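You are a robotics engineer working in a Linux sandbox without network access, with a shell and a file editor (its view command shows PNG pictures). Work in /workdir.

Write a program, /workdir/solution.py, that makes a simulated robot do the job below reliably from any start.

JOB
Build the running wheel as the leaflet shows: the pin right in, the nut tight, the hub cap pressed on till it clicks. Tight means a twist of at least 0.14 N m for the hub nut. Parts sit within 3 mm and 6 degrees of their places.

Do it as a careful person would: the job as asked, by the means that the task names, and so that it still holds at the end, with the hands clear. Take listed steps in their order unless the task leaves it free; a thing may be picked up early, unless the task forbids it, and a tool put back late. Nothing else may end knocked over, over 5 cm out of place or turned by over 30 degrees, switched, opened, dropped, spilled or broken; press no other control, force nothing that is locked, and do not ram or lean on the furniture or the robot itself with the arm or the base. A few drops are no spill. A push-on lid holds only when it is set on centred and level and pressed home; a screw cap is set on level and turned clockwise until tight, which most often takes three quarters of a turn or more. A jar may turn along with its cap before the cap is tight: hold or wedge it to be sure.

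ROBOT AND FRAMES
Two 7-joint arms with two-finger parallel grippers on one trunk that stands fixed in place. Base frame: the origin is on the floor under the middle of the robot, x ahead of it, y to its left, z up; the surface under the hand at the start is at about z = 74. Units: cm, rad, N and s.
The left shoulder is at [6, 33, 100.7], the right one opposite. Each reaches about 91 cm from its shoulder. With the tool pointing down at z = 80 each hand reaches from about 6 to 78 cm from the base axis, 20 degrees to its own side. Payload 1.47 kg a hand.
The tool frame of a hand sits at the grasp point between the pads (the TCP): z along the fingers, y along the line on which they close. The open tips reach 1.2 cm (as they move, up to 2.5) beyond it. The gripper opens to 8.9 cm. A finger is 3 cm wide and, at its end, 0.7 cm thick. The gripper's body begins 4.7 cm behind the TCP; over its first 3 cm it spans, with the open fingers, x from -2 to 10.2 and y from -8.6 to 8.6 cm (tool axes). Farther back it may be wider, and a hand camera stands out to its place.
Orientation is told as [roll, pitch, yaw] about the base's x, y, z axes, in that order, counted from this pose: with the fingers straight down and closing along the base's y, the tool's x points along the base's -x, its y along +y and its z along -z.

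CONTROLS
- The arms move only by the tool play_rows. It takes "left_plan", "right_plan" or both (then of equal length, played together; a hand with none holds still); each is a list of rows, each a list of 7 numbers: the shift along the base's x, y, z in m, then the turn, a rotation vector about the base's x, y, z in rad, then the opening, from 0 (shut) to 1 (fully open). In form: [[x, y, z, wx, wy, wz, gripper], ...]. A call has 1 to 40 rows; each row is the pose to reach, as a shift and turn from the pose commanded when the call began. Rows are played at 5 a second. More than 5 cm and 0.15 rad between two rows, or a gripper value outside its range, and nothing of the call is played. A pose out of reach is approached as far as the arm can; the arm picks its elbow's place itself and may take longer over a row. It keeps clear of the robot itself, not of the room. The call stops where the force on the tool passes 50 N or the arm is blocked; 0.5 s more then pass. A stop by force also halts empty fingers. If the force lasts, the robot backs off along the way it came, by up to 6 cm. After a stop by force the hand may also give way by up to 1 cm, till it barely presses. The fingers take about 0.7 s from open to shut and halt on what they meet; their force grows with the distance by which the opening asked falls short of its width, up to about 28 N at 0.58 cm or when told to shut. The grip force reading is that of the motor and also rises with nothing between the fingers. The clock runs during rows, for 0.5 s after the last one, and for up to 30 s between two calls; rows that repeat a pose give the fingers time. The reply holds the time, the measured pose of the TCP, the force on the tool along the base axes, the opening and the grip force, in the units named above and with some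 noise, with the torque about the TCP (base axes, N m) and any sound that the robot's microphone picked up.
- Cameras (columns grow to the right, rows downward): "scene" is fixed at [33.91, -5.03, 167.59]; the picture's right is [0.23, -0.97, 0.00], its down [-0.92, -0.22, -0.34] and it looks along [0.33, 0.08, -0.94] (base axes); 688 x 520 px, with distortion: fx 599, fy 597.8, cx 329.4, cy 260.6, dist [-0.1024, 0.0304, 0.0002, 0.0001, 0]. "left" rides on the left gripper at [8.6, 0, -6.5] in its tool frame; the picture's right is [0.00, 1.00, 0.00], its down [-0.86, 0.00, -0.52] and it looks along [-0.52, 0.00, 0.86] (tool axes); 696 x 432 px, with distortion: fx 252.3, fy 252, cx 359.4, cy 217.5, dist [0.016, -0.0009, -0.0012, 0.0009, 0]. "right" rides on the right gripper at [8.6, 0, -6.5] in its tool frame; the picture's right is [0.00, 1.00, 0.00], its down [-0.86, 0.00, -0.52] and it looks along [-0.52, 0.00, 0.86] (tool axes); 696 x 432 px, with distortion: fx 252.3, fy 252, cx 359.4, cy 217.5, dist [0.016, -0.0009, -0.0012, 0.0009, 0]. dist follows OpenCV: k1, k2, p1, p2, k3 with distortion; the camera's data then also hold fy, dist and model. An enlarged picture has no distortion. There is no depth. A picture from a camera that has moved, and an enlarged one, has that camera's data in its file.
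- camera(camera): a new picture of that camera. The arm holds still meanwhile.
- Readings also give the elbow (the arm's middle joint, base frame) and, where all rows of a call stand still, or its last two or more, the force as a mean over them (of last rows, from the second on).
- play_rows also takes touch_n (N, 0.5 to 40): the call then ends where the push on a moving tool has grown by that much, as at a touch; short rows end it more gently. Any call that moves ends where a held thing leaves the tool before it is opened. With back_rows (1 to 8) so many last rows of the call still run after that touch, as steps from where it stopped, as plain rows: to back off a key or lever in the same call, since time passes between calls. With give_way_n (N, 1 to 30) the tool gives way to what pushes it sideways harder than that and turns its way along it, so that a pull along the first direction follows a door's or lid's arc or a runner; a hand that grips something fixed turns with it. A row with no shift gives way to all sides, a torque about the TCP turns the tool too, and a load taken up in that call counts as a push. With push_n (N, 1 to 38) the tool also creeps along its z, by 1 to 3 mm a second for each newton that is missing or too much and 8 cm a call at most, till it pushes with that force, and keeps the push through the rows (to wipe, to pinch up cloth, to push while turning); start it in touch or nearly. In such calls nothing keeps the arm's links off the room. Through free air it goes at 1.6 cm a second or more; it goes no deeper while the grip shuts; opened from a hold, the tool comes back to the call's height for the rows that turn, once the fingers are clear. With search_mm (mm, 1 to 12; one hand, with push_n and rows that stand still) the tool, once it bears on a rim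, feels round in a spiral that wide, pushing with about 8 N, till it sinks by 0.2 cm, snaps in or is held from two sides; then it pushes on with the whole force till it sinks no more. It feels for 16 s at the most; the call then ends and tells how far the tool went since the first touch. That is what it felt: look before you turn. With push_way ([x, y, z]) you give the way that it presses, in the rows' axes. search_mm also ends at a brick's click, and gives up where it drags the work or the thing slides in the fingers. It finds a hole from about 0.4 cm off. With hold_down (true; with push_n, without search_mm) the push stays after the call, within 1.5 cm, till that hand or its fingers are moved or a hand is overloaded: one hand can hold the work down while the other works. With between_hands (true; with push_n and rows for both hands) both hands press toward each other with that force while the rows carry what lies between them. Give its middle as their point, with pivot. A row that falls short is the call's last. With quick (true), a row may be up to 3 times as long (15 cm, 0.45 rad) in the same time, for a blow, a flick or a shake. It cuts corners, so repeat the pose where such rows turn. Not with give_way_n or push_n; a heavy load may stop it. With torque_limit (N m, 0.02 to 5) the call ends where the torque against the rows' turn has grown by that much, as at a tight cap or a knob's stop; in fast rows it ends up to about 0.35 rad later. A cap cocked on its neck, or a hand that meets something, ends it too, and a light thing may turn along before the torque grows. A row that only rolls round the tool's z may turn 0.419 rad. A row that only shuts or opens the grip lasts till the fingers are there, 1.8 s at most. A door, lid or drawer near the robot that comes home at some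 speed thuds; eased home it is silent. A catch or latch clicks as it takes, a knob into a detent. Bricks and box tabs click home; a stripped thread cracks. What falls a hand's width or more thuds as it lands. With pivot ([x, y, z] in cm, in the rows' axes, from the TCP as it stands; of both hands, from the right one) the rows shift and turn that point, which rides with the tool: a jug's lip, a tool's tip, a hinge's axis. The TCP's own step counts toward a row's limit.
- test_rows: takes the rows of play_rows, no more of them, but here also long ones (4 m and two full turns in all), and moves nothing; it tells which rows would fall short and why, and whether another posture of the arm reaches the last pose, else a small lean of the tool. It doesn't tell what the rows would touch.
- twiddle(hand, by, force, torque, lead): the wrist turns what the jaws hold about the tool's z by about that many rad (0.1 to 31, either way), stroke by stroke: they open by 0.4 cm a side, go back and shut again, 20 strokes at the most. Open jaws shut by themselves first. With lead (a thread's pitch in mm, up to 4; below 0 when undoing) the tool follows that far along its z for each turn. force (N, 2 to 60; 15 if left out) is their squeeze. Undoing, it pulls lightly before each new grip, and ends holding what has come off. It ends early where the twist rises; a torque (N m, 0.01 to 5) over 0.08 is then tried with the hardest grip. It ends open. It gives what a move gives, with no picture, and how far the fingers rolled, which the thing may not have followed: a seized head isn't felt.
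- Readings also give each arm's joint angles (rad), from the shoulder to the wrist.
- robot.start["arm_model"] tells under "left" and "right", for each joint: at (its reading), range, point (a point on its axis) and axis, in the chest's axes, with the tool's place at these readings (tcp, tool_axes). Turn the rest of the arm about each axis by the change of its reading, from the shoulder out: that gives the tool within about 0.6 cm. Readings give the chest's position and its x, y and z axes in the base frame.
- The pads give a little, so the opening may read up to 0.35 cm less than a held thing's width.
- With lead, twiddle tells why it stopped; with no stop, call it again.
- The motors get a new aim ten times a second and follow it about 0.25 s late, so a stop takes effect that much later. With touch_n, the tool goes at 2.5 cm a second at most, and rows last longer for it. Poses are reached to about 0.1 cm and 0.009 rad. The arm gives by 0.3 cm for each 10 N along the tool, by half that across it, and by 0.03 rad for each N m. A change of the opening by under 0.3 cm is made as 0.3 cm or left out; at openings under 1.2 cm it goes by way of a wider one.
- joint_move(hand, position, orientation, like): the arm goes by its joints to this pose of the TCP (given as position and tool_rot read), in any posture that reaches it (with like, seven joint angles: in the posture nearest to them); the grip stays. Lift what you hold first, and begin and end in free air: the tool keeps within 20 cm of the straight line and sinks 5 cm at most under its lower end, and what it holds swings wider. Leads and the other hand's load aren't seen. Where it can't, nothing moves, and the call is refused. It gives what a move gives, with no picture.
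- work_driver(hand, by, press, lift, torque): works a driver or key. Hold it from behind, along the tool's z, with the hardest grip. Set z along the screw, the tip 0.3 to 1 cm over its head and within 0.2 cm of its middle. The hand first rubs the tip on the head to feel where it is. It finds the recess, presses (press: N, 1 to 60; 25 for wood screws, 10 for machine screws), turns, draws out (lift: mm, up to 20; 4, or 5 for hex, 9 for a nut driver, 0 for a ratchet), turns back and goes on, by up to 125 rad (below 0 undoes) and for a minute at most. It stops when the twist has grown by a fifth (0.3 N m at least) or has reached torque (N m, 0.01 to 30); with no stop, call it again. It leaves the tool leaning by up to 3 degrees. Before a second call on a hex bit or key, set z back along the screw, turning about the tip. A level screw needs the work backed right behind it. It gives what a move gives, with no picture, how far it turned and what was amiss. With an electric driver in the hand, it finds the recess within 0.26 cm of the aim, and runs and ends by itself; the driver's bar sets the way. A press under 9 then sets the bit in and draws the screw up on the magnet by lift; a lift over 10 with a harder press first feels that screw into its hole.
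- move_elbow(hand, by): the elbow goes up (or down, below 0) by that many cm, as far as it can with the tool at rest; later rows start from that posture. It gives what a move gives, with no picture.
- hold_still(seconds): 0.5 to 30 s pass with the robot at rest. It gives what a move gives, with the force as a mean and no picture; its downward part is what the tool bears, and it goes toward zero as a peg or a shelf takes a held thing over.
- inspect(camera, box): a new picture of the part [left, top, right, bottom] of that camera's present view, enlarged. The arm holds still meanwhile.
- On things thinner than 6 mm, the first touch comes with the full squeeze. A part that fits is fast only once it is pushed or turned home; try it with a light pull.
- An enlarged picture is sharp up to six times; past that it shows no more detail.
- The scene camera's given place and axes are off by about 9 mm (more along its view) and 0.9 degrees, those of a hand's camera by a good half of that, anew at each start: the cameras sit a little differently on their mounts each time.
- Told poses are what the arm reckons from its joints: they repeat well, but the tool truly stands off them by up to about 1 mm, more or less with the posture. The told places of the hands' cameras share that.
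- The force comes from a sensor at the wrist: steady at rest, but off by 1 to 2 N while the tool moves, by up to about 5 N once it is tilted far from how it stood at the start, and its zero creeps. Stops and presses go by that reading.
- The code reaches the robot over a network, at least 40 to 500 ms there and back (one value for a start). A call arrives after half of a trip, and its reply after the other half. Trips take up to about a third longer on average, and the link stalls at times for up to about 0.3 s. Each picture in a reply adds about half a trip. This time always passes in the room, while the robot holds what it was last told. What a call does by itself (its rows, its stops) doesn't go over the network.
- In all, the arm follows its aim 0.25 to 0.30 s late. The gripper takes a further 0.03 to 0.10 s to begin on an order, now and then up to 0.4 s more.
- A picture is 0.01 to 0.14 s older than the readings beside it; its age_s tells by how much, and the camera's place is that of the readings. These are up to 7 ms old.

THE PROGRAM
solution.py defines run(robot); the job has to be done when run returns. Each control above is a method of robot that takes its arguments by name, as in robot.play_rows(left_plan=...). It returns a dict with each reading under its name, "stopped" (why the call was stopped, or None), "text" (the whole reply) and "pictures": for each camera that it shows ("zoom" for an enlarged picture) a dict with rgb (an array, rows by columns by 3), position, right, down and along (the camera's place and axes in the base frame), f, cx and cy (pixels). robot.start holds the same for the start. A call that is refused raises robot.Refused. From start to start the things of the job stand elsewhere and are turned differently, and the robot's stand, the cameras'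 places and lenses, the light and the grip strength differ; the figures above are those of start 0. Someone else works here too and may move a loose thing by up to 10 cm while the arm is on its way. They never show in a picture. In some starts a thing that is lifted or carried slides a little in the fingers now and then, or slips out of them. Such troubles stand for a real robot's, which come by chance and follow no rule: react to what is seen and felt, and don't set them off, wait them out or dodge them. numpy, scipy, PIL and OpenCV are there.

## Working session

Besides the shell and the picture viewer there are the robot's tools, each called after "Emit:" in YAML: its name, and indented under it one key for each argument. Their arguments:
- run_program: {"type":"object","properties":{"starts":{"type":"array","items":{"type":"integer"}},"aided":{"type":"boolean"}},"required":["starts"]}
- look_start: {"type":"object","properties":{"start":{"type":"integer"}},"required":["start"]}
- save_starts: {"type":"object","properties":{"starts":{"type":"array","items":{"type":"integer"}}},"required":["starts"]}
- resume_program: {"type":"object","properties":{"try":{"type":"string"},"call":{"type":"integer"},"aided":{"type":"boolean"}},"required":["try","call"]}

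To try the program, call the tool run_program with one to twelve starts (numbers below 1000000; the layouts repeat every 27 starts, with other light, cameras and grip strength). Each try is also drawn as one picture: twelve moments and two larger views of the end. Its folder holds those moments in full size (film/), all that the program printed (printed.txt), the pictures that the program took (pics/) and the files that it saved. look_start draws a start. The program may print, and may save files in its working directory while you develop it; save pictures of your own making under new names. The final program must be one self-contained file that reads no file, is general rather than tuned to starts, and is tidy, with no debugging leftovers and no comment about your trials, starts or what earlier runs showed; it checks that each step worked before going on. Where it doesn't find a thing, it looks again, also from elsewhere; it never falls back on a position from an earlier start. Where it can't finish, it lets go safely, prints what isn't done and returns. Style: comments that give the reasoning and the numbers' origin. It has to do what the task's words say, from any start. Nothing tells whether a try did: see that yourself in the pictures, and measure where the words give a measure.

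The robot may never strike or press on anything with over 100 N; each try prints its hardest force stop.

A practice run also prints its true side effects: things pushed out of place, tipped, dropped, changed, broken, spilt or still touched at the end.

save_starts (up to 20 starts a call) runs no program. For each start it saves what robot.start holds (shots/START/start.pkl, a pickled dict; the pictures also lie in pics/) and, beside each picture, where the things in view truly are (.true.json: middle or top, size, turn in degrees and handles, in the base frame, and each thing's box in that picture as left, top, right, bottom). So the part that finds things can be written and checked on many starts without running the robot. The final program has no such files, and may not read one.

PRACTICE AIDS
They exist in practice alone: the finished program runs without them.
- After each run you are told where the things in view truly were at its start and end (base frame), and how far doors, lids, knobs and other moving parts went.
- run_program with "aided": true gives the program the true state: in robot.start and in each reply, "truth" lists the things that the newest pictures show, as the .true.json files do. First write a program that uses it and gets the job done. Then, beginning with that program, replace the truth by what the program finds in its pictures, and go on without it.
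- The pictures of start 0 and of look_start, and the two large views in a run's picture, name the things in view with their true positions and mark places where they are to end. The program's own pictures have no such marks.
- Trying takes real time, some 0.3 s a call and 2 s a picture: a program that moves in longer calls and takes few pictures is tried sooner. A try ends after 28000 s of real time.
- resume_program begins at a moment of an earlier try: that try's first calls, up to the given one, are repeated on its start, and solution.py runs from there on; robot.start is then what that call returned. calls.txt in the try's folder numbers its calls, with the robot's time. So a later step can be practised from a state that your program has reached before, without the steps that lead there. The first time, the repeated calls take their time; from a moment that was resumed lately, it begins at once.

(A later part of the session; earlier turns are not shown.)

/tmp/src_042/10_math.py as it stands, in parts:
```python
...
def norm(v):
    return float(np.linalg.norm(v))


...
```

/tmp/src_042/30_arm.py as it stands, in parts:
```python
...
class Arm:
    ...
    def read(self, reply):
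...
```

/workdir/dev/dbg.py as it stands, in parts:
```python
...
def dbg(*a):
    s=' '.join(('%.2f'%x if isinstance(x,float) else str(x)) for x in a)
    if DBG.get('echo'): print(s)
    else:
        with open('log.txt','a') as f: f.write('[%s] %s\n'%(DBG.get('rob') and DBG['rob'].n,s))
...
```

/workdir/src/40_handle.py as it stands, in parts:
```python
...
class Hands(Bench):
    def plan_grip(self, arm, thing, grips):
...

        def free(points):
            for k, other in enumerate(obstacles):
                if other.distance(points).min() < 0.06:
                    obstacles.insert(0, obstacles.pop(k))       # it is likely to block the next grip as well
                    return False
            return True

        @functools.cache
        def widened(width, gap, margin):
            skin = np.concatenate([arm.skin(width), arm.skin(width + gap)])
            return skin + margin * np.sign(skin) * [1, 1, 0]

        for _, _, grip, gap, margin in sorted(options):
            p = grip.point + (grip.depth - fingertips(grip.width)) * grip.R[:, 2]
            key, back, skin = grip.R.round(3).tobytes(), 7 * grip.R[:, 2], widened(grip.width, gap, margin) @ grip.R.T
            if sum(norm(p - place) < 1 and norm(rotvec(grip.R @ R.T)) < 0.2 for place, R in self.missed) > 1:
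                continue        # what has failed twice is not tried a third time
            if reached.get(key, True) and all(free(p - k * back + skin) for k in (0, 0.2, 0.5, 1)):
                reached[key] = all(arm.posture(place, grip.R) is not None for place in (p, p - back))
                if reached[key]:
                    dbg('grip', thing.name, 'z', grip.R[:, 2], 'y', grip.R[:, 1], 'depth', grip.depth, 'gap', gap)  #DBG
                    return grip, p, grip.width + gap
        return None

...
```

```bash
cd /workdir; cat src/10_math.py src/20_vision.py; cat dev/t24.py; cat dev/e11.py
```

```text
"""Build the running wheel with two arms.

The left hand steadies the loose stand; the right one fits the parts in the leaflet's order. A part is found by
its colour and placed by fitting its outline to the edges in two close pictures. Each step is checked by sight or
touch, and tried again if it has failed. Lengths are in cm and forces in N; poses are in the base frame unless told.
"""
import collections
import contextlib
import functools
import itertools
import re

import cv2
import numpy as np
from scipy.spatial.transform import Rotation

X, Y, Z = np.eye(3)
DOWN = np.diag([-1.0, 1.0, -1.0])   # tool axes with the fingers down and the camera toward the robot
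FAR = np.diag([1.0, -1.0, -1.0])    # the same with the camera on the far side: the middle of the wrist's range
LEVEL = np.array([[0, 0, 1.0], [0, -1, 0], [1, 0, 0]])     # fingers pointing ahead, camera on top


class Trouble(Exception):
    """A step did not work out; the caller may try it again."""


class NoWay(Trouble):
    """A move could not be planned; the caller may choose another goal."""


def norm(v):
    return float(np.linalg.norm(v))


def unit(v):
    v = np.asarray(v, float)
    return v / np.maximum(np.linalg.norm(v, axis=-1, keepdims=True), 1e-12)


def rotation(vector):
    return cv2.Rodrigues(np.asarray(vector, float))[0]


def turn(axis, degrees):
    return rotation(unit(axis) * np.radians(degrees))


def rotvec(R):
    return Rotation.from_matrix(R).as_rotvec()


def angle(a, b):
    """Degrees between two directions."""
    return float(np.degrees(np.arccos(np.clip(unit(a) @ unit(b), -1, 1))))


def swing(a, b):
    """The smallest rotation that takes direction a to direction b."""
    return turn(np.cross(a, b) + 1e-9 * np.cross(a, [0.3, 0.5, 0.1]), angle(a, b))


def across(v, axis):
    """The part of v at right angles to axis."""
    return v - unit(axis) * (v @ unit(axis))


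def frame(y, z):
    """Axes with this z, and their y as near to the given one as that allows."""
    z = unit(z)
    y = unit(across(np.asarray(y, float), z))
    return np.stack([np.cross(y, z), y, z], 1)


def crossing(rays):
    """The point nearest to some lines, each given by a point and a direction."""
    aside = [np.eye(3) - np.outer(way, way) for _, way in rays]
    return np.linalg.solve(sum(aside), sum(A @ point for A, (point, _) in zip(aside, rays)))


def leaning(yaw, lean):
    """Tool axes with the fingers pointing `lean` degrees from straight down, toward the heading `yaw`."""
    return turn(Z, yaw) @ turn(Y, -lean) @ FAR


def heading(way):
    return float(np.degrees(np.arctan2(way[1], way[0])))


# ---------------------------------------------------------------- pictures and edge fitting

FAINT = 0.07     # steps in tone of less than this, per pixel, weigh less in a fit


def blur(image, sigma=1.0):
    return cv2.GaussianBlur(image, (0, 0), sigma)


def sample(image, uv):
    uv = np.clip(uv, -9999, 9999).astype(np.float32)
    return cv2.remap(image, uv[..., 0], uv[..., 1], cv2.INTER_LINEAR, borderMode=cv2.BORDER_REPLICATE)


class View:
    """A picture with its camera: place C and axes R (columns: right, down, along)."""

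    def __init__(self, picture, C, R):
        self.rgb = picture["rgb"].astype(np.float32)
        self.f = np.array([picture["f"], picture.get("fy", picture["f"])])
        self.c = np.array([picture["cx"], picture["cy"]])
        self.dist = np.array(picture.get("dist", np.zeros(5)), float)
        self.C, self.R = C, R
        self.screens = []       # the fingers and their load, where they were when the picture was taken
        self.tones = blur(np.sqrt(self.rgb))   # the root lets edges in shadow count as well

    def pixel(self, points):
        q = (np.asarray(points, float) - self.C) @ self.R
        x, y = q[..., 0] / np.maximum(q[..., 2], 0.3), q[..., 1] / np.maximum(q[..., 2], 0.3)
        k1, k2, p1, p2 = self.dist[:4]
        rr = np.minimum(x * x + y * y, 4)
        k = 1 + k1 * rr + k2 * rr * rr
        return np.stack([x * k + 2 * p1 * x * y + p2 * (rr + 2 * x * x),
                         y * k + 2 * p2 * x * y + p1 * (rr + 2 * y * y)], -1) * self.f + self.c

    def shows(self, uv, margin=3):
        rows, columns = self.rgb.shape[:2]
        return ((uv[..., 0] >= margin) & (uv[..., 0] < columns - margin)
                & (uv[..., 1] >= margin) & (uv[..., 1] < rows - margin))

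    def dulled(self, point):
        """The tones without the glints on steel about that point, which would outshine its true edges."""
        kernel = cv2.getStructuringElement(cv2.MORPH_ELLIPSE, (int(0.36 * self.scale(point)) | 1,) * 2)
        return cv2.morphologyEx(self.tones, cv2.MORPH_OPEN, kernel)

    def grain(self):
        """The strength of the chance edges that are found all over this picture, even on bare board."""
        uv = np.stack(np.meshgrid(*(np.arange(8, size - 8, 13.0) for size in self.rgb.shape[1::-1])), -1).reshape(-1, 2)
        power = nearest_edges(self.tones, uv, np.tile([0.6, 0.8], (len(uv), 1)), 3)[1]
        return np.percentile(power[power > 0], 35)

    def scale(self, point):
        """Pixels to the centimetre at that point."""
        return self.f[0] / max((point - self.C) @ self.R[:, 2], 0.3)


# An outline is an array of samples, each of two points: one on the edge and one a little further along it.

def segment(a, b, n=20):
    a, b = np.array(a, float), np.array(b, float)
    points = a + (np.arange(n)[:, None] + 0.5) / n * (b - a)
    return np.stack([points, points + 0.01 * unit(b - a)], 1)


def circle(radius, height, at=np.zeros(3), axis=Z, step=0.2):
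    t = np.linspace(0, 2 * np.pi, min(12 + int(6 * radius / step), 90), endpoint=False)[:, None]
    first = unit(across(np.array([0.3, 0.5, 0.1]), axis))
    out = np.cos(t) * first + np.sin(t) * np.cross(axis, first)
    points = at + height * axis + radius * out
    return np.stack([points, points + 0.01 * np.cross(axis, out)], 1)


def normals(view, outline):
    """The samples' pixels and the outline's normals there, to the left of its course."""
    uv = view.pixel(outline)
    return uv[..., 0, :], unit(uv[..., 1, :] - uv[..., 0, :])[..., ::-1] * [1, -1]


def strength(change):
    """In a colour picture any change is an edge; in a grey one only a rise along the normal."""
    return np.linalg.norm(change, axis=2) if change.ndim == 3 else np.maximum(-change, 0)


def nearest_edges(image, uv, normal, reach):
    """For each sample, the best edge within `reach` pixels along its normal, and that edge's strength."""
    steps = np.arange(-reach - 1, reach + 2)
    along = normal[:, ::-1] * [1.5, -1.5]      # averaging along the edge quiets the grain
    profile = sum(sample(image, (uv + k * along)[:, None] + normal[:, None] * steps[:, None]) for k in (-1, 0, 1))
    slope, steps = strength(profile[:, :-2] - profile[:, 2:]) / 6, steps[1:-1]
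    peak = np.zeros(slope.shape, bool)
    peak[:, 1:-1] = (slope[:, 1:-1] >= slope[:, :-2]) & (slope[:, 1:-1] > slope[:, 2:])
    j = np.clip(np.argmax(peak * np.sqrt(slope) * np.exp(-0.8 * (steps / reach) ** 2), 1), 1, 2 * reach - 1)
    i = np.arange(len(uv))
    a, b, c = slope[i, j - 1], slope[i, j], slope[i, j + 1]
    offset = steps[j] + np.clip(0.5 * (a - c) / np.minimum(a - 2 * b + c, -1e-9), -1, 1)
    return uv + normal * offset[:, None], b * peak[i, j]


def support(view, image, outlines, step):
    """How much edge there is under each of many trial outlines, which lie about `step` cm apart."""
    uv, normal = normals(view, outlines[:, ::1 + outlines.shape[1] // 120])
    width = max(1.0, 0.6 * step * view.scale(outlines[0, 0, 0]))
    soft, normal = blur(image, width), (width + 0.7) * normal
    slope = strength(sample(soft, uv - normal) - sample(soft, uv + normal)) * view.shows(uv)
    return np.sqrt(np.minimum(slope / (np.percentile(slope, 97) + 1e-6), 1)).mean(1)


def best_shift(views, images, outlines, axes, sweep):
    """The shift, of up to `sweep` cm along each of `axes`, that lays the outlines on the most edge."""
    sweep = np.array(sweep, float)
    free = sweep[sweep > 0]
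    step = (np.prod(2 * free) / 7 ** (1 + len(free))) ** (1 / len(free))
    shifts = np.stack(np.meshgrid(*[np.linspace(-s, s, 1 + int(2 * s / step + 0.9)) for s in sweep]), -1).reshape(-1, 3)
    return shifts[np.argmax(sum(support(view, image, outline + (shifts @ axes.T)[:, None, None], step)
                                for view, image, outline in zip(views, images, outlines)))]


def locate(views, edges, pose, slack, axes=np.eye(3), sweep=None, reaches=(12, 7, 4, 3), image=None, clear=0):
    """Fit a rigid thing to the edges in some views. edges(view, p, R) is its outline at a pose. slack tells
    how far the true pose may be from the given one: cm along `axes`, then degrees about them. With sweep,
    that many cm along each axis are searched first. Returns the pose, and the share of the outline that
    lies on an edge in the picture, of at least `clear` times the strength of its grain."""
    sigma, x = np.r_[slack[:3], np.radians(slack[3:])] + 1e-5, np.zeros(6)
    images = [view.tones if image is None else image(view) for view in views]

    def posed(x):
        return pose[0] + axes @ x[:3], rotation(axes @ x[3:]) @ pose[1]

    if sweep is not None:
        x[:3] = best_shift(views, images, [edges(view, *pose) for view in views], axes, sweep)
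    for reach in reaches:
        (p, R), aims = posed(x), []
        for view, picture in zip(views, images):
            outline = edges(view, p, R)
            uv, normal = normals(view, outline)
            found, power = nearest_edges(picture, uv, normal, reach)
            weight = np.minimum(power / max(0.4 * np.median(power), FAINT), 1) ** 2
            aims.append(((outline[:, 0] - p) @ R, found, normal, weight * view.shows(uv), view.shows(uv),
                         power >= clear * view.grain))
        weight, shown, plain = [np.concatenate([aim[k] for aim in aims]) for k in (3, 4, 5)]

        def misses(x):
            p, R = posed(x)
            return np.concatenate([((view.pixel(p + points @ R.T) - found) * normal).sum(1)
                                   for view, (points, found, normal, *_) in zip(views, aims)])

        for _ in range(3):
            miss = misses(x)
            J = np.stack([(misses(x + 1e-4 * step) - miss) / 1e-4 for step in np.eye(6)], 1)
            # Cauchy weights; neighbouring samples err alike, so five of them count as one.
            W = 0.2 * weight / (max(0.6, reach / 5) ** 2 + miss ** 2)
            x = x - np.linalg.solve(J.T @ (J * W[:, None]) + np.diag(sigma ** -2.0), J.T @ (W * miss) + x / sigma ** 2)
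    near = max(1.5, 0.045 * views[0].scale(pose[0]))       # pixels; chamfers and knurls stray about half a millimetre
    share = np.sum((np.abs(misses(x)) < near) & (weight > 0.5) & plain) / max(shown.sum(), 0.6 * len(shown))
    dbg_fit(views, edges, posed(x), share)  #DBG
    return posed(x), float(share)
import sys; sys.path.insert(0,'/workdir/dev'); sys.path.insert(0,'/workdir')
import lib,re; from lib import *
lib.PEN=16
R={}
def dl(arm,seen,share,n): R['s']=share; R['a']=angle(seen.R[:,2],arm.held().R[:,2]); R['n']=n
lib.dbg=lambda *a:None; lib.dbg_load=dl
for st in sys.argv[1:]:
    d='/workdir/runs/044_start'+st; log=open(d+'/log.txt').read().split('\n'); out=[]
    for k,l in enumerate(log):
        if 'SAVED s_' in l: name=l.split()[-1]
        if '] remedy' in l and '] load' in log[k+1] and 'drum' not in name:
            n=int(log[k+1][1:].split(']')[0]); v=load_view(d,n); b=offline(d+'/%s.pkl'%name); b.holding=0
            a=b.right; a.p,a.R,a.opening=v.m['p'],v.m['R'],v.m['op']; a.load=v.screens[1].within(a.p,a.R); a.width=a.opening
            t=re.findall(r'bearing \[[^]]*\] \S+ (\S+)',log[k-1]) if 'bearing' in name else ''
            b.sight_load(a,v,(45,-45,70,-70,90,-90))
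            out.append('%d%s:%.0f/%.2f%s'%(n,name[2],R['a'],R['s'],'(T%s)'%t[0] if t else ''))
    print(st,' '.join(out),flush=True)
DBG['miss']={5404:.25,5422:.25,5401:.25,5407:.45,5425:.45,5410:.45,5412:.7,5419:.7,5423:.7}
_sn=Builder.start_nut
def _start_nut(b):
    if start_no() in (5404,5422,5407,5425,5401) and 'regrip' not in DBG:
        DBG['regrip']=1; dbg('FORCED LET GO'); b.park(b.right); b.let_go()
    _sn(b)
Builder.start_nut=_start_nut
```

```bash
cd /workdir; cat src/25_shapes.py; cat dev/e5.py; cat dev/lib.py; cat build.py
```

```text
# ---------------------------------------------------------------- shapes

class Box:
    def __init__(self, x, y, z):
        self.low, self.high = np.sort(np.array([x, y, z], float), 1).T

    def distance(self, points):
        """Below zero inside; outside it is never more than the true distance."""
        return np.maximum(self.low - points, points - self.high).max(-1)

    def lines(self, eye=None, step=0.3):
        corners = np.array(list(itertools.product(*zip(self.low, self.high))))
        return [segment(a, b, n=int(min(4 + norm(a - b) / step, 40))) for a, b in itertools.combinations(corners, 2)
                if np.count_nonzero(a - b) == 1]

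    def skin(self, step):
        sides = [np.linspace(a, b, 2 + int((b - a) / step)) for a, b in zip(self.low, self.high)]
        points = np.stack(np.meshgrid(*sides), -1).reshape(-1, 3)
        return points[self.distance(points) > -1e-6]


class Tube:
    """A cylinder or cone about the line from `at` along `axis`, between two heights on it."""

    def __init__(self, radii, heights, hole=-9.0, at=(0, 0, 0), axis=Z):
        self.radii, self.heights, self.hole = np.broadcast_to(radii, 2), np.array(heights, float), hole
        self.at, self.axis = np.array(at, float), axis

    def distance(self, points):
        h = (points - self.at) @ self.axis
        r = np.sqrt(np.maximum(((points - self.at) ** 2).sum(-1) - h * h, 0))
        return np.maximum(np.maximum(self.heights[0] - h, h - self.heights[1]),
                          np.maximum(r - np.interp(h, self.heights, self.radii), self.hole - r))

    def lines(self, eye):
        """The two straight sides of its silhouette, if it shows any from there."""
        toward, (r, r2), (h, h2) = eye - self.at, self.radii, self.heights
        aside = across(toward, self.axis)
        cosine = (r + (r2 - r) * (toward @ self.axis - h) / (h2 - h)) / (norm(aside) + 1e-9)
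        if abs(cosine) >= 1:
            return []
        outs = [rotation(self.axis * side * np.arccos(cosine)) @ unit(aside) for side in (-1, 1)]
        n = min(2 + int(7 * (h2 - h) * norm(aside) / norm(toward)), 30)
        return [segment(self.at + h * self.axis + r * out, self.at + h2 * self.axis + r2 * out, n=n) for out in outs]

    def skin(self, step):
        return np.concatenate([circle(np.interp(h, self.heights, self.radii), h, self.at, self.axis, step)[:, 0]
                               for h in np.linspace(*self.heights, 2 + int(np.ptp(self.heights) / step))])


class Thing:
    """A rigid thing at the pose (p, R): solids, and further edges that show on them, in its own frame."""

    def __init__(self, name, solids, marks=(), p=np.zeros(3), R=np.eye(3)):
        self.name, self.solids, self.marks, self.p, self.R = name, list(solids), list(marks), np.array(p, float), R

    def at(self, p, R=None):
        return Thing(self.name, self.solids, self.marks, p, self.R if R is None else R)

    def carried(self, p, R):
        """Where it is, if its pose is told in the frame (p, R)."""
        return self.at(p + R @ self.p, R @ self.R)

    def within(self, p, R):
        """Its pose, told in the frame (p, R)."""
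        return self.at((self.p - p) @ R, R.T @ self.R)

    def point(self, *local):
        return self.p + self.R @ np.array(local, float)

    def distance(self, points):
        local = (points - self.p) @ self.R
        return functools.reduce(np.minimum, (solid.distance(local) for solid in self.solids), np.full(local.shape[:-1], 99))

    def skin(self, step=0.5):
        return self.p + np.concatenate([solid.skin(step) for solid in self.solids]) @ self.R.T

    def outline(self, view, others=()):
        """The edges that a camera sees of it, past itself and past other things."""
        eye = (view.C - self.p) @ self.R
        lines = self.p + np.concatenate(self.marks + [l for solid in self.solids for l in solid.lines(eye)]) @ self.R.T
        start, way = lines[:, :1], unit(view.C - lines[:, :1])
        steps = np.arange(0.05, 19, 0.25) if self.name == "drum" else np.geomspace(0.05, 12, 36)      # its wall is thin
        seen = self.distance(start + way * steps[:, None]).min(1) > -0.012
        sight = start + way * np.arange(0.3, min(norm(eye) - 3, 20), 0.3)[:, None]
        for other in [*others, *(screen for screen in view.screens if screen.name != self.name)]:
            seen &= other.distance(sight).min(1, initial=1) > 0.03
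        return lines[seen] if seen.any() else lines[:1]

    def fit(self, views, slack, others=(), about=None, **options):
        """The thing moved onto its edges in these views, and the share of its outline that was found.
        The slack is that of the point `about`, or else of its origin."""
        options["image"] = {"pin": lambda view: view.dulled(self.point(0, 0, -4)),
                            "hole": lambda view: view.tones.mean(2)}.get(self.name)
        start = (self.p if about is None else about, np.eye(3))
        local = self.within(*start)
        pose, share = locate(views, lambda view, p, R: local.carried(p, R).outline(view, others), start, slack, **options)
        return local.carried(*pose), share

    def merit(self, views, share):
        """A figure by which to choose among fitted poses. Even a wrong pose finds faint edges for a third of
        its outline and more, so the contrast that the outline accounts for is counted too."""
        contrast = 0
        for view in views:
            outline = self.outline(view)
            uv, normal = normals(view, outline[None])
            length = np.linalg.norm(view.pixel(outline[:, 1]) - uv[0], axis=1)
            contrast += strength(sample(view.tones, uv - 1.5 * normal) - sample(view.tones, uv + 1.5 * normal))[0] @ length
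        return (share - 0.35) * np.sqrt(contrast)


ROUNDING = 0.02     # edges are rounded, so they show that far inside the sharp corner


def ring(name, radius, height, *marks):
    """A part with an 8.5 mm bore about its z, with the origin in its middle."""
    ends = (ROUNDING - height / 2, height / 2 - ROUNDING)
    return Thing(name, [Tube(radius, ends, 0.425)], [circle(r, h) for r in (radius, 0.425, *marks) for h in ends])


# The parts, as measured in enlarged pictures. Round parts go on with their -z ahead.
WASHER = ring("washer", 1.285, 0.4)
SPACER = ring("spacer", 0.775, 1.2)
BEARING = ring("bearing", 1.07, 0.7, 0.612, 0.9)
NUT = Thing("nut", [Tube(1.455, (-0.48, 0.68), 0.425), Tube(0.78, (-0.68, -0.48), 0.425)],     # it takes collar first
            [circle(r, h) for r, h in ((0.425, 0.68), (1.455, 0.68), (1.455, -0.48),
                                       (0.78, -0.49), (0.78, -0.68), (0.48, -0.68))])
CAP = Thing("cap", [Tube(0.89, (-0.8, 0.5)), Tube((0.89, 0.45), (0.5, 0.8))],
            [circle(0.89, -0.8), circle(0.43, -0.8), circle(0.89, 0.5)])
PIN = Thing("pin", [Tube(0.78, (-1, 1)), Tube(0.3, (-6.95, -1)), Tube((0.17, 0.3), (-7.2, -6.95))],
            [circle(0.77, -1), circle(0.77, 0.98), circle(0.3, -6.95, step=0.05), circle(0.17, -7.2)])
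DRUM = Thing("drum", [Tube(9.45, (0, 6.2), 9.1), Tube(9.45, (0, 0.35), 1.11), Tube(1.67, (0, 1.6), 1.11),
                      Tube(1.11, (0.4, 1.2), 0.453)],
             [circle(9.45, 0), circle(9.45, 6.2), circle(9.1, 6.2), circle(9.1, 0.35),
              circle(1.67, 1.6), circle(1.11, 1.6), circle(0.453, 1.2)])
# Where each part's bore begins and ends on its z; the drum's is the distance that it keeps between the bearings.
BORE = {"washer": (-0.2, 0.2), "spacer": (-0.6, 0.6), "bearing": (-0.35, 0.35), "drum": (0.5, 1.1),
        "nut": (-0.7, 0.7), "cap": (-0.8, 0.8)}

# Foot and upright share one frame once they are joined: its origin is the floor of the socket, z runs up
# the upright, and the axle points along -x.
FACE, AXLE_TIP, AXLE_HEIGHT = -0.7, -7.1, 12.55
SOCKET_TOP, SOCKET_SIDE, PIN_HEIGHT = 3.4, 3.2, 1.8
AXLE_END = Thing("axle", [Tube(0.4, (AXLE_TIP + 0.12, AXLE_TIP + 1.6), at=Z * AXLE_HEIGHT, axis=X)],
                 [circle(0.28, AXLE_TIP, Z * AXLE_HEIGHT, X, 0.07)])
UPRIGHT = Thing("upright", [Box((-0.66, 0.66), (-1.76, 1.76), (0.04, 14.56)),      # its edges are rounded
                            Tube(0.4, (AXLE_TIP + 0.12, FACE), at=Z * AXLE_HEIGHT, axis=X)],
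                AXLE_END.marks)
FOOT = Thing("foot", [Box((-10.5, 2.5), (-7.5, 7.5), (-1, 0)),
                      Box((-1.8, 1.8), (-SOCKET_SIDE, SOCKET_SIDE), (0, SOCKET_TOP))],
             Box((-0.72, 0.72), (-1.83, 1.83), (SOCKET_TOP - 1, SOCKET_TOP)).lines()
             + [circle(0.35, side * SOCKET_SIDE, Z * PIN_HEIGHT, Y) for side in (-1, 1)])
STAND = Thing("stand", FOOT.solids + UPRIGHT.solids, UPRIGHT.marks)
# The pin's holes are all that shows well where wood lies before wood. Their z points out of the wood, and their
# outline runs clockwise, so that only a step from dark inside to light outside counts.
HOLE = Thing("hole", [], [circle(0.34, 0, axis=-Z, step=0.07)])

# The workplace. What stands on and round the board is told from the middle of its top.
TABLE_Z, BOARD_TOP, PEG_SHOULDER = 74.0, 0.9, 0.8
TABLE = Thing("table", [Box((25, 130), (-80, 80), (0, TABLE_Z))])
BOARD = Thing("board", [Box((-14.5, 14.5), (-34, 34), (-BOARD_TOP, 0))])
FIXTURES = Thing("fixtures",
                 [Tube(0.7, (0, PEG_SHOULDER), at=(x, y, 0)) for x in (1.5, 7.5) for y in (-21.5, -28)]
                 + [Box((x - 0.5, x + 0.5), (-16.1, -10.9), (0, 1.3)) for x in (-2.55, 5.6)]      # upright's cradle
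                 + [Box((-12.2, -10.2), (-13.35, -12.45), (0, 1.45)),                            # pin's rest
                    Box((-11.7, -10.7), (-19.45, -18), (0, 0.45))])
WALL = -62
KEEP_OUT = [Thing("basket and wall", [Box((-2.8, 23), (WALL, -36), (-1, 7.5)), Box((0, 21), (-60, -39), (0, 11)),
                                      Box((-80, 80), (-80, WALL), (-1, 90))]),
            Thing("leaflet", [Box((0, 40), (-26, 26), (-9, 0))], p=(18.6, 0, -BOARD_TOP), R=turn(Y, -55))]


def fingertips(opening):
    """How far the tips stand beyond the TCP: they swing on 5 cm links, furthest out at an opening of 2.1 cm."""
    return np.sqrt(25 - (opening / 2 - 1.05) ** 2) - 2.47


@functools.lru_cache(None)
def hand_shape(millimetres):
    """The gripper in its tool frame at an opening, and points on its skin, closer together on the fingers."""
    half, tip = millimetres / 20, fingertips(millimetres / 10)
    fingers = [Box((-wide, wide), (side * half, side * (half + thick)), (tip - back, tip - front))
               for side in (-1, 1) for wide, thick, back, front in ((1.45, 0.75, 0.8, 0), (1.6, 1.3, 4.3, 0.8))]
    span = 5 + 0.8 * half
    body = [Box((-1.6, 1.6), (side * half, side * (half + 3.4)), (tip - 7, tip - 4.3)) for side in (-1, 1)]
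    body += [Box((-2.2, 3.75), (-span, span), (-7.7, -4.7)), Box((-3.75, 3.75), (-5.2, 5.2), (-14, -7.7)),
             Box((-6.1, 0), (-3.5, 3.5), (-12.3, -8)), Box((7.3, 10.8), (-2.6, 2.6), (-10.2, -6)),     # box, camera
             Tube(4.8, (-28, -14))]
    return Thing("hand", fingers + body), np.concatenate([Thing("", fingers).skin(0.4), Thing("", body).skin(1.4)])
def tr(b,*names):
    r=b.robot.camera(camera='scene')
    for t in r['truth']:
        if any(n in t['name'] for n in names): dbg('   T',t['name'],t.get('centre'),t.get('yaw'),t.get('tilt'))
def save(b,name):
    st={k:v for k,v in b.__dict__.items() if k not in('robot','right','left')}
    def enc(o):
        if isinstance(o,Thing): return ('T',o.name,o.p,o.R)
        if isinstance(o,(list,tuple)): return [enc(x) for x in o]
        return o
    pickle.dump(dict(n=b.robot.n,st={k:enc(v) for k,v in st.items()},arms={a.side:{k:enc(v) for k,v in a.__dict__.items() if k in('camera_at','camera_axes','grip','load','clicks','elbow_limit')} for a in (b.left,b.right)},start={k:b.robot.start[k] for k in('arm_model','pictures','chest axes','chest position')}),open(name+'.pkl','wb')); dbg('SAVED',name)
def restore(robot,path):
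    S=pickle.load(open(path,'rb')); shapes={t.name:t for t in [WASHER,SPACER,BEARING,NUT,CAP,PIN,DRUM,UPRIGHT,FOOT,STAND,TABLE,BOARD,FIXTURES]+KEEP_OUT}
    def dec(o):
        if isinstance(o,tuple) and o[0]=='T': return shapes[o[1]].at(o[2],o[3])
        if isinstance(o,list): return [dec(x) for x in o]
        return o
    robot.start.update(S['start']); b=Builder(Counted(robot,S['n']))
    b.__dict__.update({k:dec(v) for k,v in S['st'].items()}); b.fixed[0]=TABLE
    for a in (b.left,b.right): a.__dict__.update({k:dec(v) for k,v in S['arms'][a.side].items()})
    return b
def trr(b,*names):
    r=b.robot.camera(camera='right'); b.right.read(r) if 'right_position' in r else None
    dbg('   T',' ; '.join('%s %s %s %s'%(t['name'].split()[-1],t.get('centre'),t.get('yaw'),t.get('tilt')) for t in r['truth'] if any(n in t['name'] for n in names) and t['centre'][2]>80))
_trr=trr
def trr(b,*names):
    if DBG['truth']: _trr(b,*names)
def nut_test(b):
    if not any(os.getcwd().endswith(s) for s in DBG.get('nut',())): return
    arm=b.right; tq=lambda r:float(np.array(r['right_torque'])@arm.R[:,2]); t0=tq(arm.read(b.robot.hold_still(seconds=.5)))
    arm.jaws(0,3); o=[tq(arm.read(b.robot.hold_still(seconds=.5)))-t0]
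    for k in range(22): o.append(tq(arm.play([arm.row(spin=-0.012*arm.R[:,2])]*3))-t0)
    dbg('NUTTEST',np.array(o)); arm.jaws(3.8,3)
    r=arm.read(b.robot.twiddle(hand="right", by=31, force=15, torque=0.2, lead=1.25)); arm.grip=arm.opening; dbg('again',r['stopped'])
def seat_test(b):
    *others,part=b.built(); view=b.right.zoom(*close_up(part)[:2]); f=lambda t,o:t.fit([view],[0.15,0.08,0.08,0,0,0],o,axes=b.stand.R,reaches=(6,4,3),clear=6)[1]
    nxt=(WASHER,SPACER,BEARING,DRUM,BEARING,WASHER,NUT)[len(b.joined)-3]
    dbg('SEAT',part.name,f(part,others[1:]),'absent',nxt.name,f(b.seat(nxt).carried(b.stand.p,b.stand.R),others[1:]+[part]))
def start_no():
    m=re.search(r'start(\d+)',os.getcwd()); return int(m.group(1)) if m else 0
def miss_test(b,shape):
    d=DBG.get('miss',{}).get(start_no()); key=('missed',len(b.joined))
    if d and key not in DBG:
        DBG[key]=1; rng=np.random.default_rng(start_no()*20+len(b.joined)); a=rng.uniform(0,2*np.pi)
        if d>.3: a=rng.choice([1,-1])*np.pi/2+rng.uniform(-.5,.5)
        if shape is DRUM: d=min(d,.3)
        b.right.shift(b.stand.R@[0,d*np.cos(a),d*np.sin(a)]); dbg('FORCED MISS',shape.name,d*np.cos(a),d*np.sin(a))
import glob as _g
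exec(''.join(open(f).read() for f in sorted(_g.glob('/workdir/src/*.py')))+open('/workdir/dev/dbg.py').read())
DBG['echo']=True
from mont import mont
class Fake(Arm):
    def __init__(s,vs,side): s.vs=list(vs); s.side=side; s.camera_at,s.camera_axes=CAMERA_AT,CAMERA_AXES
    def enlarge(s,box): return s.vs.pop(0)
def dataset(st):
    d='runs/020_start%d'%st; arms={}; DBG['echo']=False
    for side,ns in (('right',(4,5)),('left',(7,8))):
        arms[side]=a=Fake([load_view(d,n) for n in ns],side); a.calibrate()
    DBG['echo']=True
    meta,T=pickle.load(open(d+'/meta.pkl','rb')); out=[]
    for n,name,t in meta:
        v=load_view(d,n); v.C,v.R=arms[v.m['side']].eye(v.m['p'],v.m['R']); out.append((v,name,t))
    return out,T
exec(open('/workdir/dev/e5.py').read())
def offline(path):
    class Rb: Refused=KeyError
    r=Rb(); r.start=pickle.load(open('/workdir/shots/0/start.pkl','rb')); b=restore(r,path); DBG['rob']=None
    for a in b.left,b.right: put(a,*b.rest_pose(a)); a.opening=a.grip
    return b
def put(a,p,R): a.p,a.R=np.array(p,float),R; a.q=a.posture(a.p,R)
import sys,glob,re
src=''.join(open(f).read() for f in sorted(glob.glob('/workdir/src/*.py')))
if sys.argv[1]=='final':
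    out=''.join(l[2:].replace('  #DBG2','') if l.rstrip().endswith('#DBG2') else l for l in src.splitlines(True) if not l.rstrip().endswith('#DBG'))
else:
    out=src+open('/workdir/dev/dbg.py').read()+''.join(open(a).read() if a.endswith('.py') else a+'\n' for a in sys.argv[1:])
open('/workdir/solution.py','w').write(out)
```

```bash
cd /workdir; cat dev/dbg.py; ls runs/044_start5422 | head -30; ls runs/044_start5422/pics | head -20; ls runs/044_start5422/pics | wc -l; cat lg.sh
```

```text
# ---- dev hooks
import pickle, os, sys, time, traceback, warnings
warnings.filterwarnings('ignore')
np.set_printoptions(precision=2, suppress=True, linewidth=200)
DBG=dict(n=0,on=True,truth=None,calls=0,log=None,views=[])
def dbg(*a):
    s=' '.join(('%.2f'%x if isinstance(x,float) else str(x)) for x in a)
    if DBG.get('echo'): print(s)
    else:
        with open('log.txt','a') as f: f.write('[%s] %s\n'%(DBG.get('rob') and DBG['rob'].n,s))
def dbg_reply(arm,r):
    if r.get('truth'): DBG['truth']=r['truth']
    if DBG.get('rob') is None: return
    t=[l for l in r['text'].split('\n') if not l.startswith(('left_','right_','chest','time','left joints','right joints','stops so'))]; L=' Lp%s LF%s'%(np.array(r['left_position']),np.array(r['left_wrist_force'])) if arm.side=='right' else ''
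    with open('moves.txt','a') as f: f.write('[%d] %.1f %s p%s z%s y%s op %.2f F%s T%s q%s el%s %s\n'%(DBG['rob'].n,r['time'],arm.side[0],arm.p,arm.R[:,2],arm.R[:,1],arm.opening,arm.force,np.array(r[arm.side+'_torque']),arm.q,r[arm.side+'_elbow'],L+' | '.join(t)))
def dbg_view(arm,v):
    if DBG.get('rob') is None: return
    v.n=DBG['rob'].n
    pickle.dump(dict(side=arm.side,p=arm.p,R=arm.R,op=arm.opening,C=v.C,Rc=v.R,f=v.f,c=v.c,dist=v.dist,screens=[(t.name,t.p,t.R) for t in v.screens]),open('v%03d.pkl'%v.n,'wb'))
def dbg_draw(parts,gamma=.7):
    ims={}
    for view,image,E in parts:
        if view not in ims: ims[view]=np.ascontiguousarray((255*np.clip(view.rgb[...,::-1]/255,0,1)**gamma).astype(np.uint8))
        for u in view.pixel(E[:,0]): cv2.circle(ims[view],tuple(np.round(np.clip(u,-9999,9999)*8).astype(int)),9,(255,0,255),-1,cv2.LINE_AA,3)
    return ims
def dbg_fit(views,edges,pose,share):
    parts=[(v,None,edges(v,*pose)) for v in views]
    DBG['last']=parts
    if DBG.get('rob') is None: return
    for v,im in dbg_draw(parts).items():
        n=getattr(v,'n',0)
        if share>=DBG.setdefault('best',{}).get(n,-1):
            DBG['best'][n]=share
            cv2.putText(im,'%d %.2f'%(n,share),(5,22),0,.7,(0,255,255),2); cv2.imwrite('f%03d.jpg'%n,im)
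class Counted:
    def __init__(s,robot,n=0): s._r=robot; s.n=n; s.start=robot.start; s.Refused=robot.Refused; DBG['rob']=s
    def __getattr__(s,k):
        f=getattr(s._r,k)
        def g(**kw):
            t0=time.time(); r=f(**kw); s.n+=1; DBG['dt']=(t0-DBG.get('t',t0),time.time()-t0); DBG['t']=time.time(); open('wall.txt','a').write('%d %s %.1f %.1f %s %s\n'%(s.n,k,*DBG['dt'],r.get('time'),time.strftime('%H:%M:%S')))
            if r.get('truth'): DBG['truth']=r['truth']
            return r
        return g
def truth(name): return [t for t in DBG['truth'] if t['name']==name]
def load_view(d,n):
    import glob
    m=pickle.load(open('%s/v%03d.pkl'%(d,n),'rb')); k=sorted(glob.glob(d+'/v*.pkl'),key=lambda s:int(s.split('/v')[-1][:-4])); ps=sorted(glob.glob(d+'/pics/*_zoom.png'),key=lambda s:int(s.split('/')[-1].split('_')[0])); f=ps[k.index('%s/v%03d.pkl'%(d,n))-len(k)]
    v=View(dict(rgb=cv2.imread(f)[...,::-1],f=m['f'][0],fy=m['f'][1],cx=m['c'][0],cy=m['c'][1],dist=m['dist']),m['C'],m['Rc']); v.m=m; v.n=n
    sh={t.name:t for t in [WASHER,SPACER,BEARING,NUT,CAP,PIN,DRUM,UPRIGHT]}; sh['fingers']=Thing('fingers',hand_shape(round(10*m['op']))[0].solids[:4])
    v.screens=[sh[k].at(p,R) for k,p,R in m.get('screens',[('fingers',m['p'],m['R'])])]
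    return v
def dbg_mask(name,mask): DBG['mask']=mask
def true_pose_err(th):
    T=[t for t in (DBG['truth'] or []) if th.name in t['name'].split()[-1]]
    if not T: return ''
    c={'pin':(0,0,-3.1),'foot':(-4,0,1.2),'upright':(-3.2,0,7.3),'drum':(0,0,3.1)}.get(th.name,(0,0,0)); c=th.point(*c)
    t=min(T,key=lambda t:norm(c-t['centre'])); return 'err %s (true tilt %s yaw %s)'%(c-t['centre'],t.get('tilt'),t.get('yaw'))
def dbg_found(what,th,share):
    a=th.R[:,2]; dbg(what,th.name,th.p,'tilt %.1f yaw %.1f'%(angle(a,Z),np.degrees(np.arctan2(*((a if angle(a,Z)>10 else th.R[:,0])[1::-1])))),'share',share,true_pose_err(th))
def dbg_things(ts): dbg('survey',' '.join('%s(%.0f,%.0f)'%(t.name,*t.p[:2]) for t in ts))
def dbg_load(arm,seen,share,n):
    a=seen.within(arm.p,arm.R); dbg('load',a.name,a.p,'moved',a.p-arm.load.p,'turned',np.degrees(rotvec(a.R@arm.load.R.T)),'share',share,'op',arm.opening,'n',n)

def ray(self, uv):
    uv = np.asarray(uv, float)
    K = np.array([[self.f[0], 0, self.c[0]], [0, self.f[1], self.c[1]], [0, 0, 1]])
    flat = cv2.undistortPoints(uv.reshape(-1, 1, 2), K, self.dist).reshape(uv.shape)
    return unit(np.concatenate([flat, np.ones(uv.shape[:-1] + (1,))], -1) @ self.R.T)

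View.ray=ray
calls.txt
f003.jpg
f004.jpg
f007.jpg
f008.jpg
f012.jpg
f015.jpg
f019.jpg
f022.jpg
f025.jpg
f028.jpg
f032.jpg
f035.jpg
f041.jpg
f050.jpg
f060.jpg
f063.jpg
f067.jpg
f070.jpg
f074.jpg
f083.jpg
f087.jpg
f091.jpg
f094.jpg
f1000.jpg
f1003.jpg
f1024.jpg
f1027.jpg
f1048.jpg
f1051.jpg
000_left.json
000_left.png
000_right.json
000_right.png
000_scene.json
000_scene.png
003_zoom.json
003_zoom.png
004_zoom.json
004_zoom.png
008_zoom.json
008_zoom.png
009_zoom.json
009_zoom.png
015_zoom.json
015_zoom.png
018_zoom.json
018_zoom.png
023_zoom.json
023_zoom.png
618
#!/bin/bash
for d in runs/$1_start${2:-*}; do echo "== $d"; grep -v '\] go \|cal \[\|^ *[~^]*$\|^  File\|^    \|Traceback\|\] board\|\] survey\|\] true_up' $d/log.txt | awk -F'[][]' -v n=${4:-0} '($2+0>=n || $2=="")' | sed -E 's/ +/ /g; s/\(true tilt /(/' | cut -c1-${3:-170}; done
```

```bash
cd /workdir; cat runs/044_start5422/pics/015_zoom.json | head -c 900; echo; python3 - <<'E'
import re
s=open('/workdir/dev/dbg.py').read()
old="f=ps[k.index('%s/v%03d.pkl'%(d,n))-len(k)]"
new="f=min(zoom_index(d),key=lambda t:abs(t[1]-m['f'][0])+abs(t[2]-m['c'][0])+abs(t[3]-m['c'][1])+norm(t[4]-m['C'])+.002*abs(t[5]-1.3*n))[0]"
assert old in s
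s=s.replace(old,new).replace("def load_view(d,n):","""@functools.cache
def zoom_index(d):
    import glob,json
    out=[]
    for f in glob.glob(d+'/pics/*_zoom.json'):
        j=json.load(open(f))
        if 'f' in j: out.append((f[:-4]+'png',j['f'],j['cx'],j['cy'],np.array(j['position']),int(f.split('/')[-1].split('_')[0])))
    return out
def load_view(d,n):""")
open('/workdir/dev/dbg.py','w').write(s)
E
ls runs/044_start5422/pics | tail -4;  ls runs/044_start5422/v*.pkl | sort -V | tail -3
```

```text
{"position": [47.41, 26.27, 111.2], "right": [-0.1689, -0.9856, -0.0011], "down": [-0.9678, 0.1656, 0.1893], "along": [-0.1865, 0.033, -0.9819], "f": 470.6, "cx": 349.3, "cy": 306.2, "age_s": 0.041}
996_zoom.json
996_zoom.png
999_zoom.json
999_zoom.png
runs/044_start5422/v1064.pkl
runs/044_start5422/v1072.pkl
runs/044_start5422/v1075.pkl
```

```bash
cd /workdir; ls runs/044_start5422/pics | sort -V | tail -2; time python3 dev/t24.py 5422 5407 5425 5410 5419 5423 5412 5404 5401 2>&1 | tail -12
```

```text
1159_zoom.json
1159_zoom.png
5422 203w:0/0.88 249s:2/0.91 296b:4/0.69(T178) 435b:2/0.81(T89)
5407 179w:0/0.90 253s:2/0.86 299b:68/0.62(T155) 421b:71/0.63(T157)
5425 223w:1/0.97 269s:1/0.96 319b:2/0.62(T70) 322b:0/0.69(T[-0.01) 326b:6/0.63(T78) 611b:41/0.72(T38)
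5410 214w:1/0.86 229w:0/0.85 336s:0/1.01
5419 184w:2/0.86 232s:2/0.94 282b:6/0.71(T80) 445b:46/0.69(T92)
5423 240w:0/0.87 345s:0/0.97 390b:46/0.61(T130) 508b:0/0.83(T89)
5412 277w:15/0.63 334s:1/0.84 383b:4/0.61(T7) 508b:2/0.80(T91) 698b:69/0.63(T20) 750w:6/0.81 815n:1/0.79 885c:2/0.82
5404 205w:0/0.81 253s:1/0.75 308b:9/0.71(T98) 311b:0/0.88(T[) 315b:1/0.74(T91) 492b:3/0.75(T89) 495b:1/0.82(T[) 499b:1/0.70(T90) 572w:0/0.91 654n:0/0.79 727c:0/0.91
5401 264w:0/0.86 311s:1/0.87 359b:2/0.82(T89) 362b:1/0.80(T[-0.03) 366b:14/0.58(T88) 564b:2/0.73(T89) 567b:1/0.83(T[) 571b:9/0.63(T89) 652w:0/0.86
real	0m29.559s
user	0m28.365s
sys	0m0.368s
```

```bash
cd /workdir; for d in runs/044_start* runs/039_start* runs/038_start*; do grep -A4 'SAVED s_bearing' $d/log.txt 2>/dev/null| grep -v '^--' | awk -v d=${d#runs/} '/SAVED/{m=""} /FORCED MISS/{m="MISS "$5" "$6} /advance -5.5/{printf "%s %s reached %.2f %s %s %s %s\n", d,$1,1.6-$6,$7,$8,$9" "$10,m}'; done
```

```text
044_start5401 [355] reached 0.00 [ 1.2 1. -1.1] MISS 0.12 0.22
044_start5401 [556] reached -0.01 [ 1.1 1.3 -0.9] MISS 0.25 0.02
044_start5404 [300] reached -0.02 [-0.3 -0.2 -1. ] MISS 0.24 0.05
044_start5404 [488] reached -0.01 [-0.1 0.1 -0.6]  MISS -0.25 -0.01
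044_start5407 [295] reached 0.02 [-0.3 -0.3 0.2]  MISS 0.10 -0.44
044_start5407 [415] reached -0.06 [-0.8 -0.7 0.6]  
044_start5412 [379] reached -0.02 [-0.9 0.2 0. ] MISS -0.22 0.67
044_start5412 [504] reached 0.20 [-0.6 -0.2 -0.4]  
044_start5412 [694] reached 0.09 [-0.6 0. 0.2]  MISS -0.19 0.67
044_start5419 [276] reached -0.08 [-3.7 -1.5 1.5]  MISS -0.21 0.67
044_start5419 [441] reached -0.07 [-4.2 -1.9 1.7]  MISS -0.01 -0.70
044_start5422 [290] reached -0.01 [ 0.4 -0.5 -0.9] MISS 0.13 -0.21
044_start5422 [429] reached 0.00 [ 1.2 -0.4 -1.1] 
044_start5423 [386] reached -0.01 [1.3 2.5 1.5]  MISS 0.03 -0.70
044_start5423 [504] reached 0.13 [1.5 1.9 1. ] 
044_start5425 [311] reached 0.00 [-1.2 0.5 0. ] MISS 0.08 0.44
044_start5425 [603] reached 0.10 [-1.1 0.2 0. ] MISS -0.13 0.43
044_start8106 [305] reached 0.12 [-0.4 0.3 -0.8]  
044_start8106 [498] reached 0.15 [-1.4 0.8 -0.8]  
044_start8107 [288] reached 0.11 [ 0. -1. -0.8] 
044_start8107 [468] reached 0.19 [ 0.8 -1.4 -0.6] 
044_start8126 [398] reached 0.23 [ 0.2 -0.3 2.6] 
044_start8126 [605] reached 0.23 [-0.1 0.1 1.3]  
039_start2702 [609] reached 0.14 [-0.9 -0.8 0.6]  
039_start2702 [772] reached 0.18 [-1.8 -1. 0. ] 
039_start2712 [281] reached 0.13 [ 1. -0.2 -0.3] 
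039_start2713 [532] reached 0.22 [-0.8 -0.6 -1.1]  
039_start2713 [732] reached 0.25 [-1.6 -2.6 -1.1]  
039_start2719 [292] reached 0.20 [ 0.3 0.4 -0.7] 
039_start2719 [477] reached 0.25 [ 0.7 0.9 -0.8] 
039_start2720 [289] reached 0.24 [ 0. 0.1 -0.5] 
039_start2720 [439] reached 0.14 [-0.3 0.2 -1.1]  
039_start2723 [388] reached 0.18 [-0.4 -0.3 0. ] 
039_start2723 [560] reached 0.17 [-1.1 -0.8 -0.1]  
039_start5400 [348] reached 0.17 [ 1.3 -0.2 0.2] 
039_start5400 [511] reached 0.15 [ 0.6 -0.4 0.5] 
039_start5405 [416] reached 0.09 [0.3 0.9 0.1]  
039_start5405 [627] reached 0.09 [0.6 1. 0.3]  
039_start5414 [388] reached 0.24 [ 0.4 4.2 -2.1] 
039_start5414 [625] reached 0.19 [ 0.1 4. -2. 
039_start5418 [296] reached 0.16 [-0.4 -0.9 -0.1]  
039_start5418 [493] reached 0.37 [-0.7 -1.3 -0.6]  
039_start5426 [288] reached 0.20 [-2.5 2.9 0.4]  
038_start2701 [342] reached 0.12 [ 0.2 -0.3 -0.9] 
038_start2701 [512] reached 0.09 [-0.4 -0.5 -0.8]  
038_start2710 [365] reached 0.19 [-2.7 -0.6 -1.5]  
038_start2710 [583] reached 0.20 [-2.3 -0.3 -1.3]  
038_start2712 [283] reached 0.23 [ 0.9 -0.5 0. 
038_start2717 [313] reached 0.21 [-0.3 0.2 -0.9]  
038_start2717 [496] reached 0.25 [-0.5 -0.2 -0.2]  
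038_start2719 [309] reached 0.25 [ 2. 1.1 -0.3] 
038_start2719 [716] reached 0.16 [ 0.3 1. -0.2] 
038_start2720 [283] reached 0.21 [-0.2 0.5 -0.8]  
038_start2720 [432] reached 0.32 [-0.6 -0.5 -0.9]  
038_start2721 [261] reached 0.17 [ 0.1 0.2 -0.8] 
038_start2721 [443] reached 0.20 [-0.8 -0.6 -0.9]  
038_start2724 [514] reached 0.13 [-0.1 -0.6 0.2]  
```

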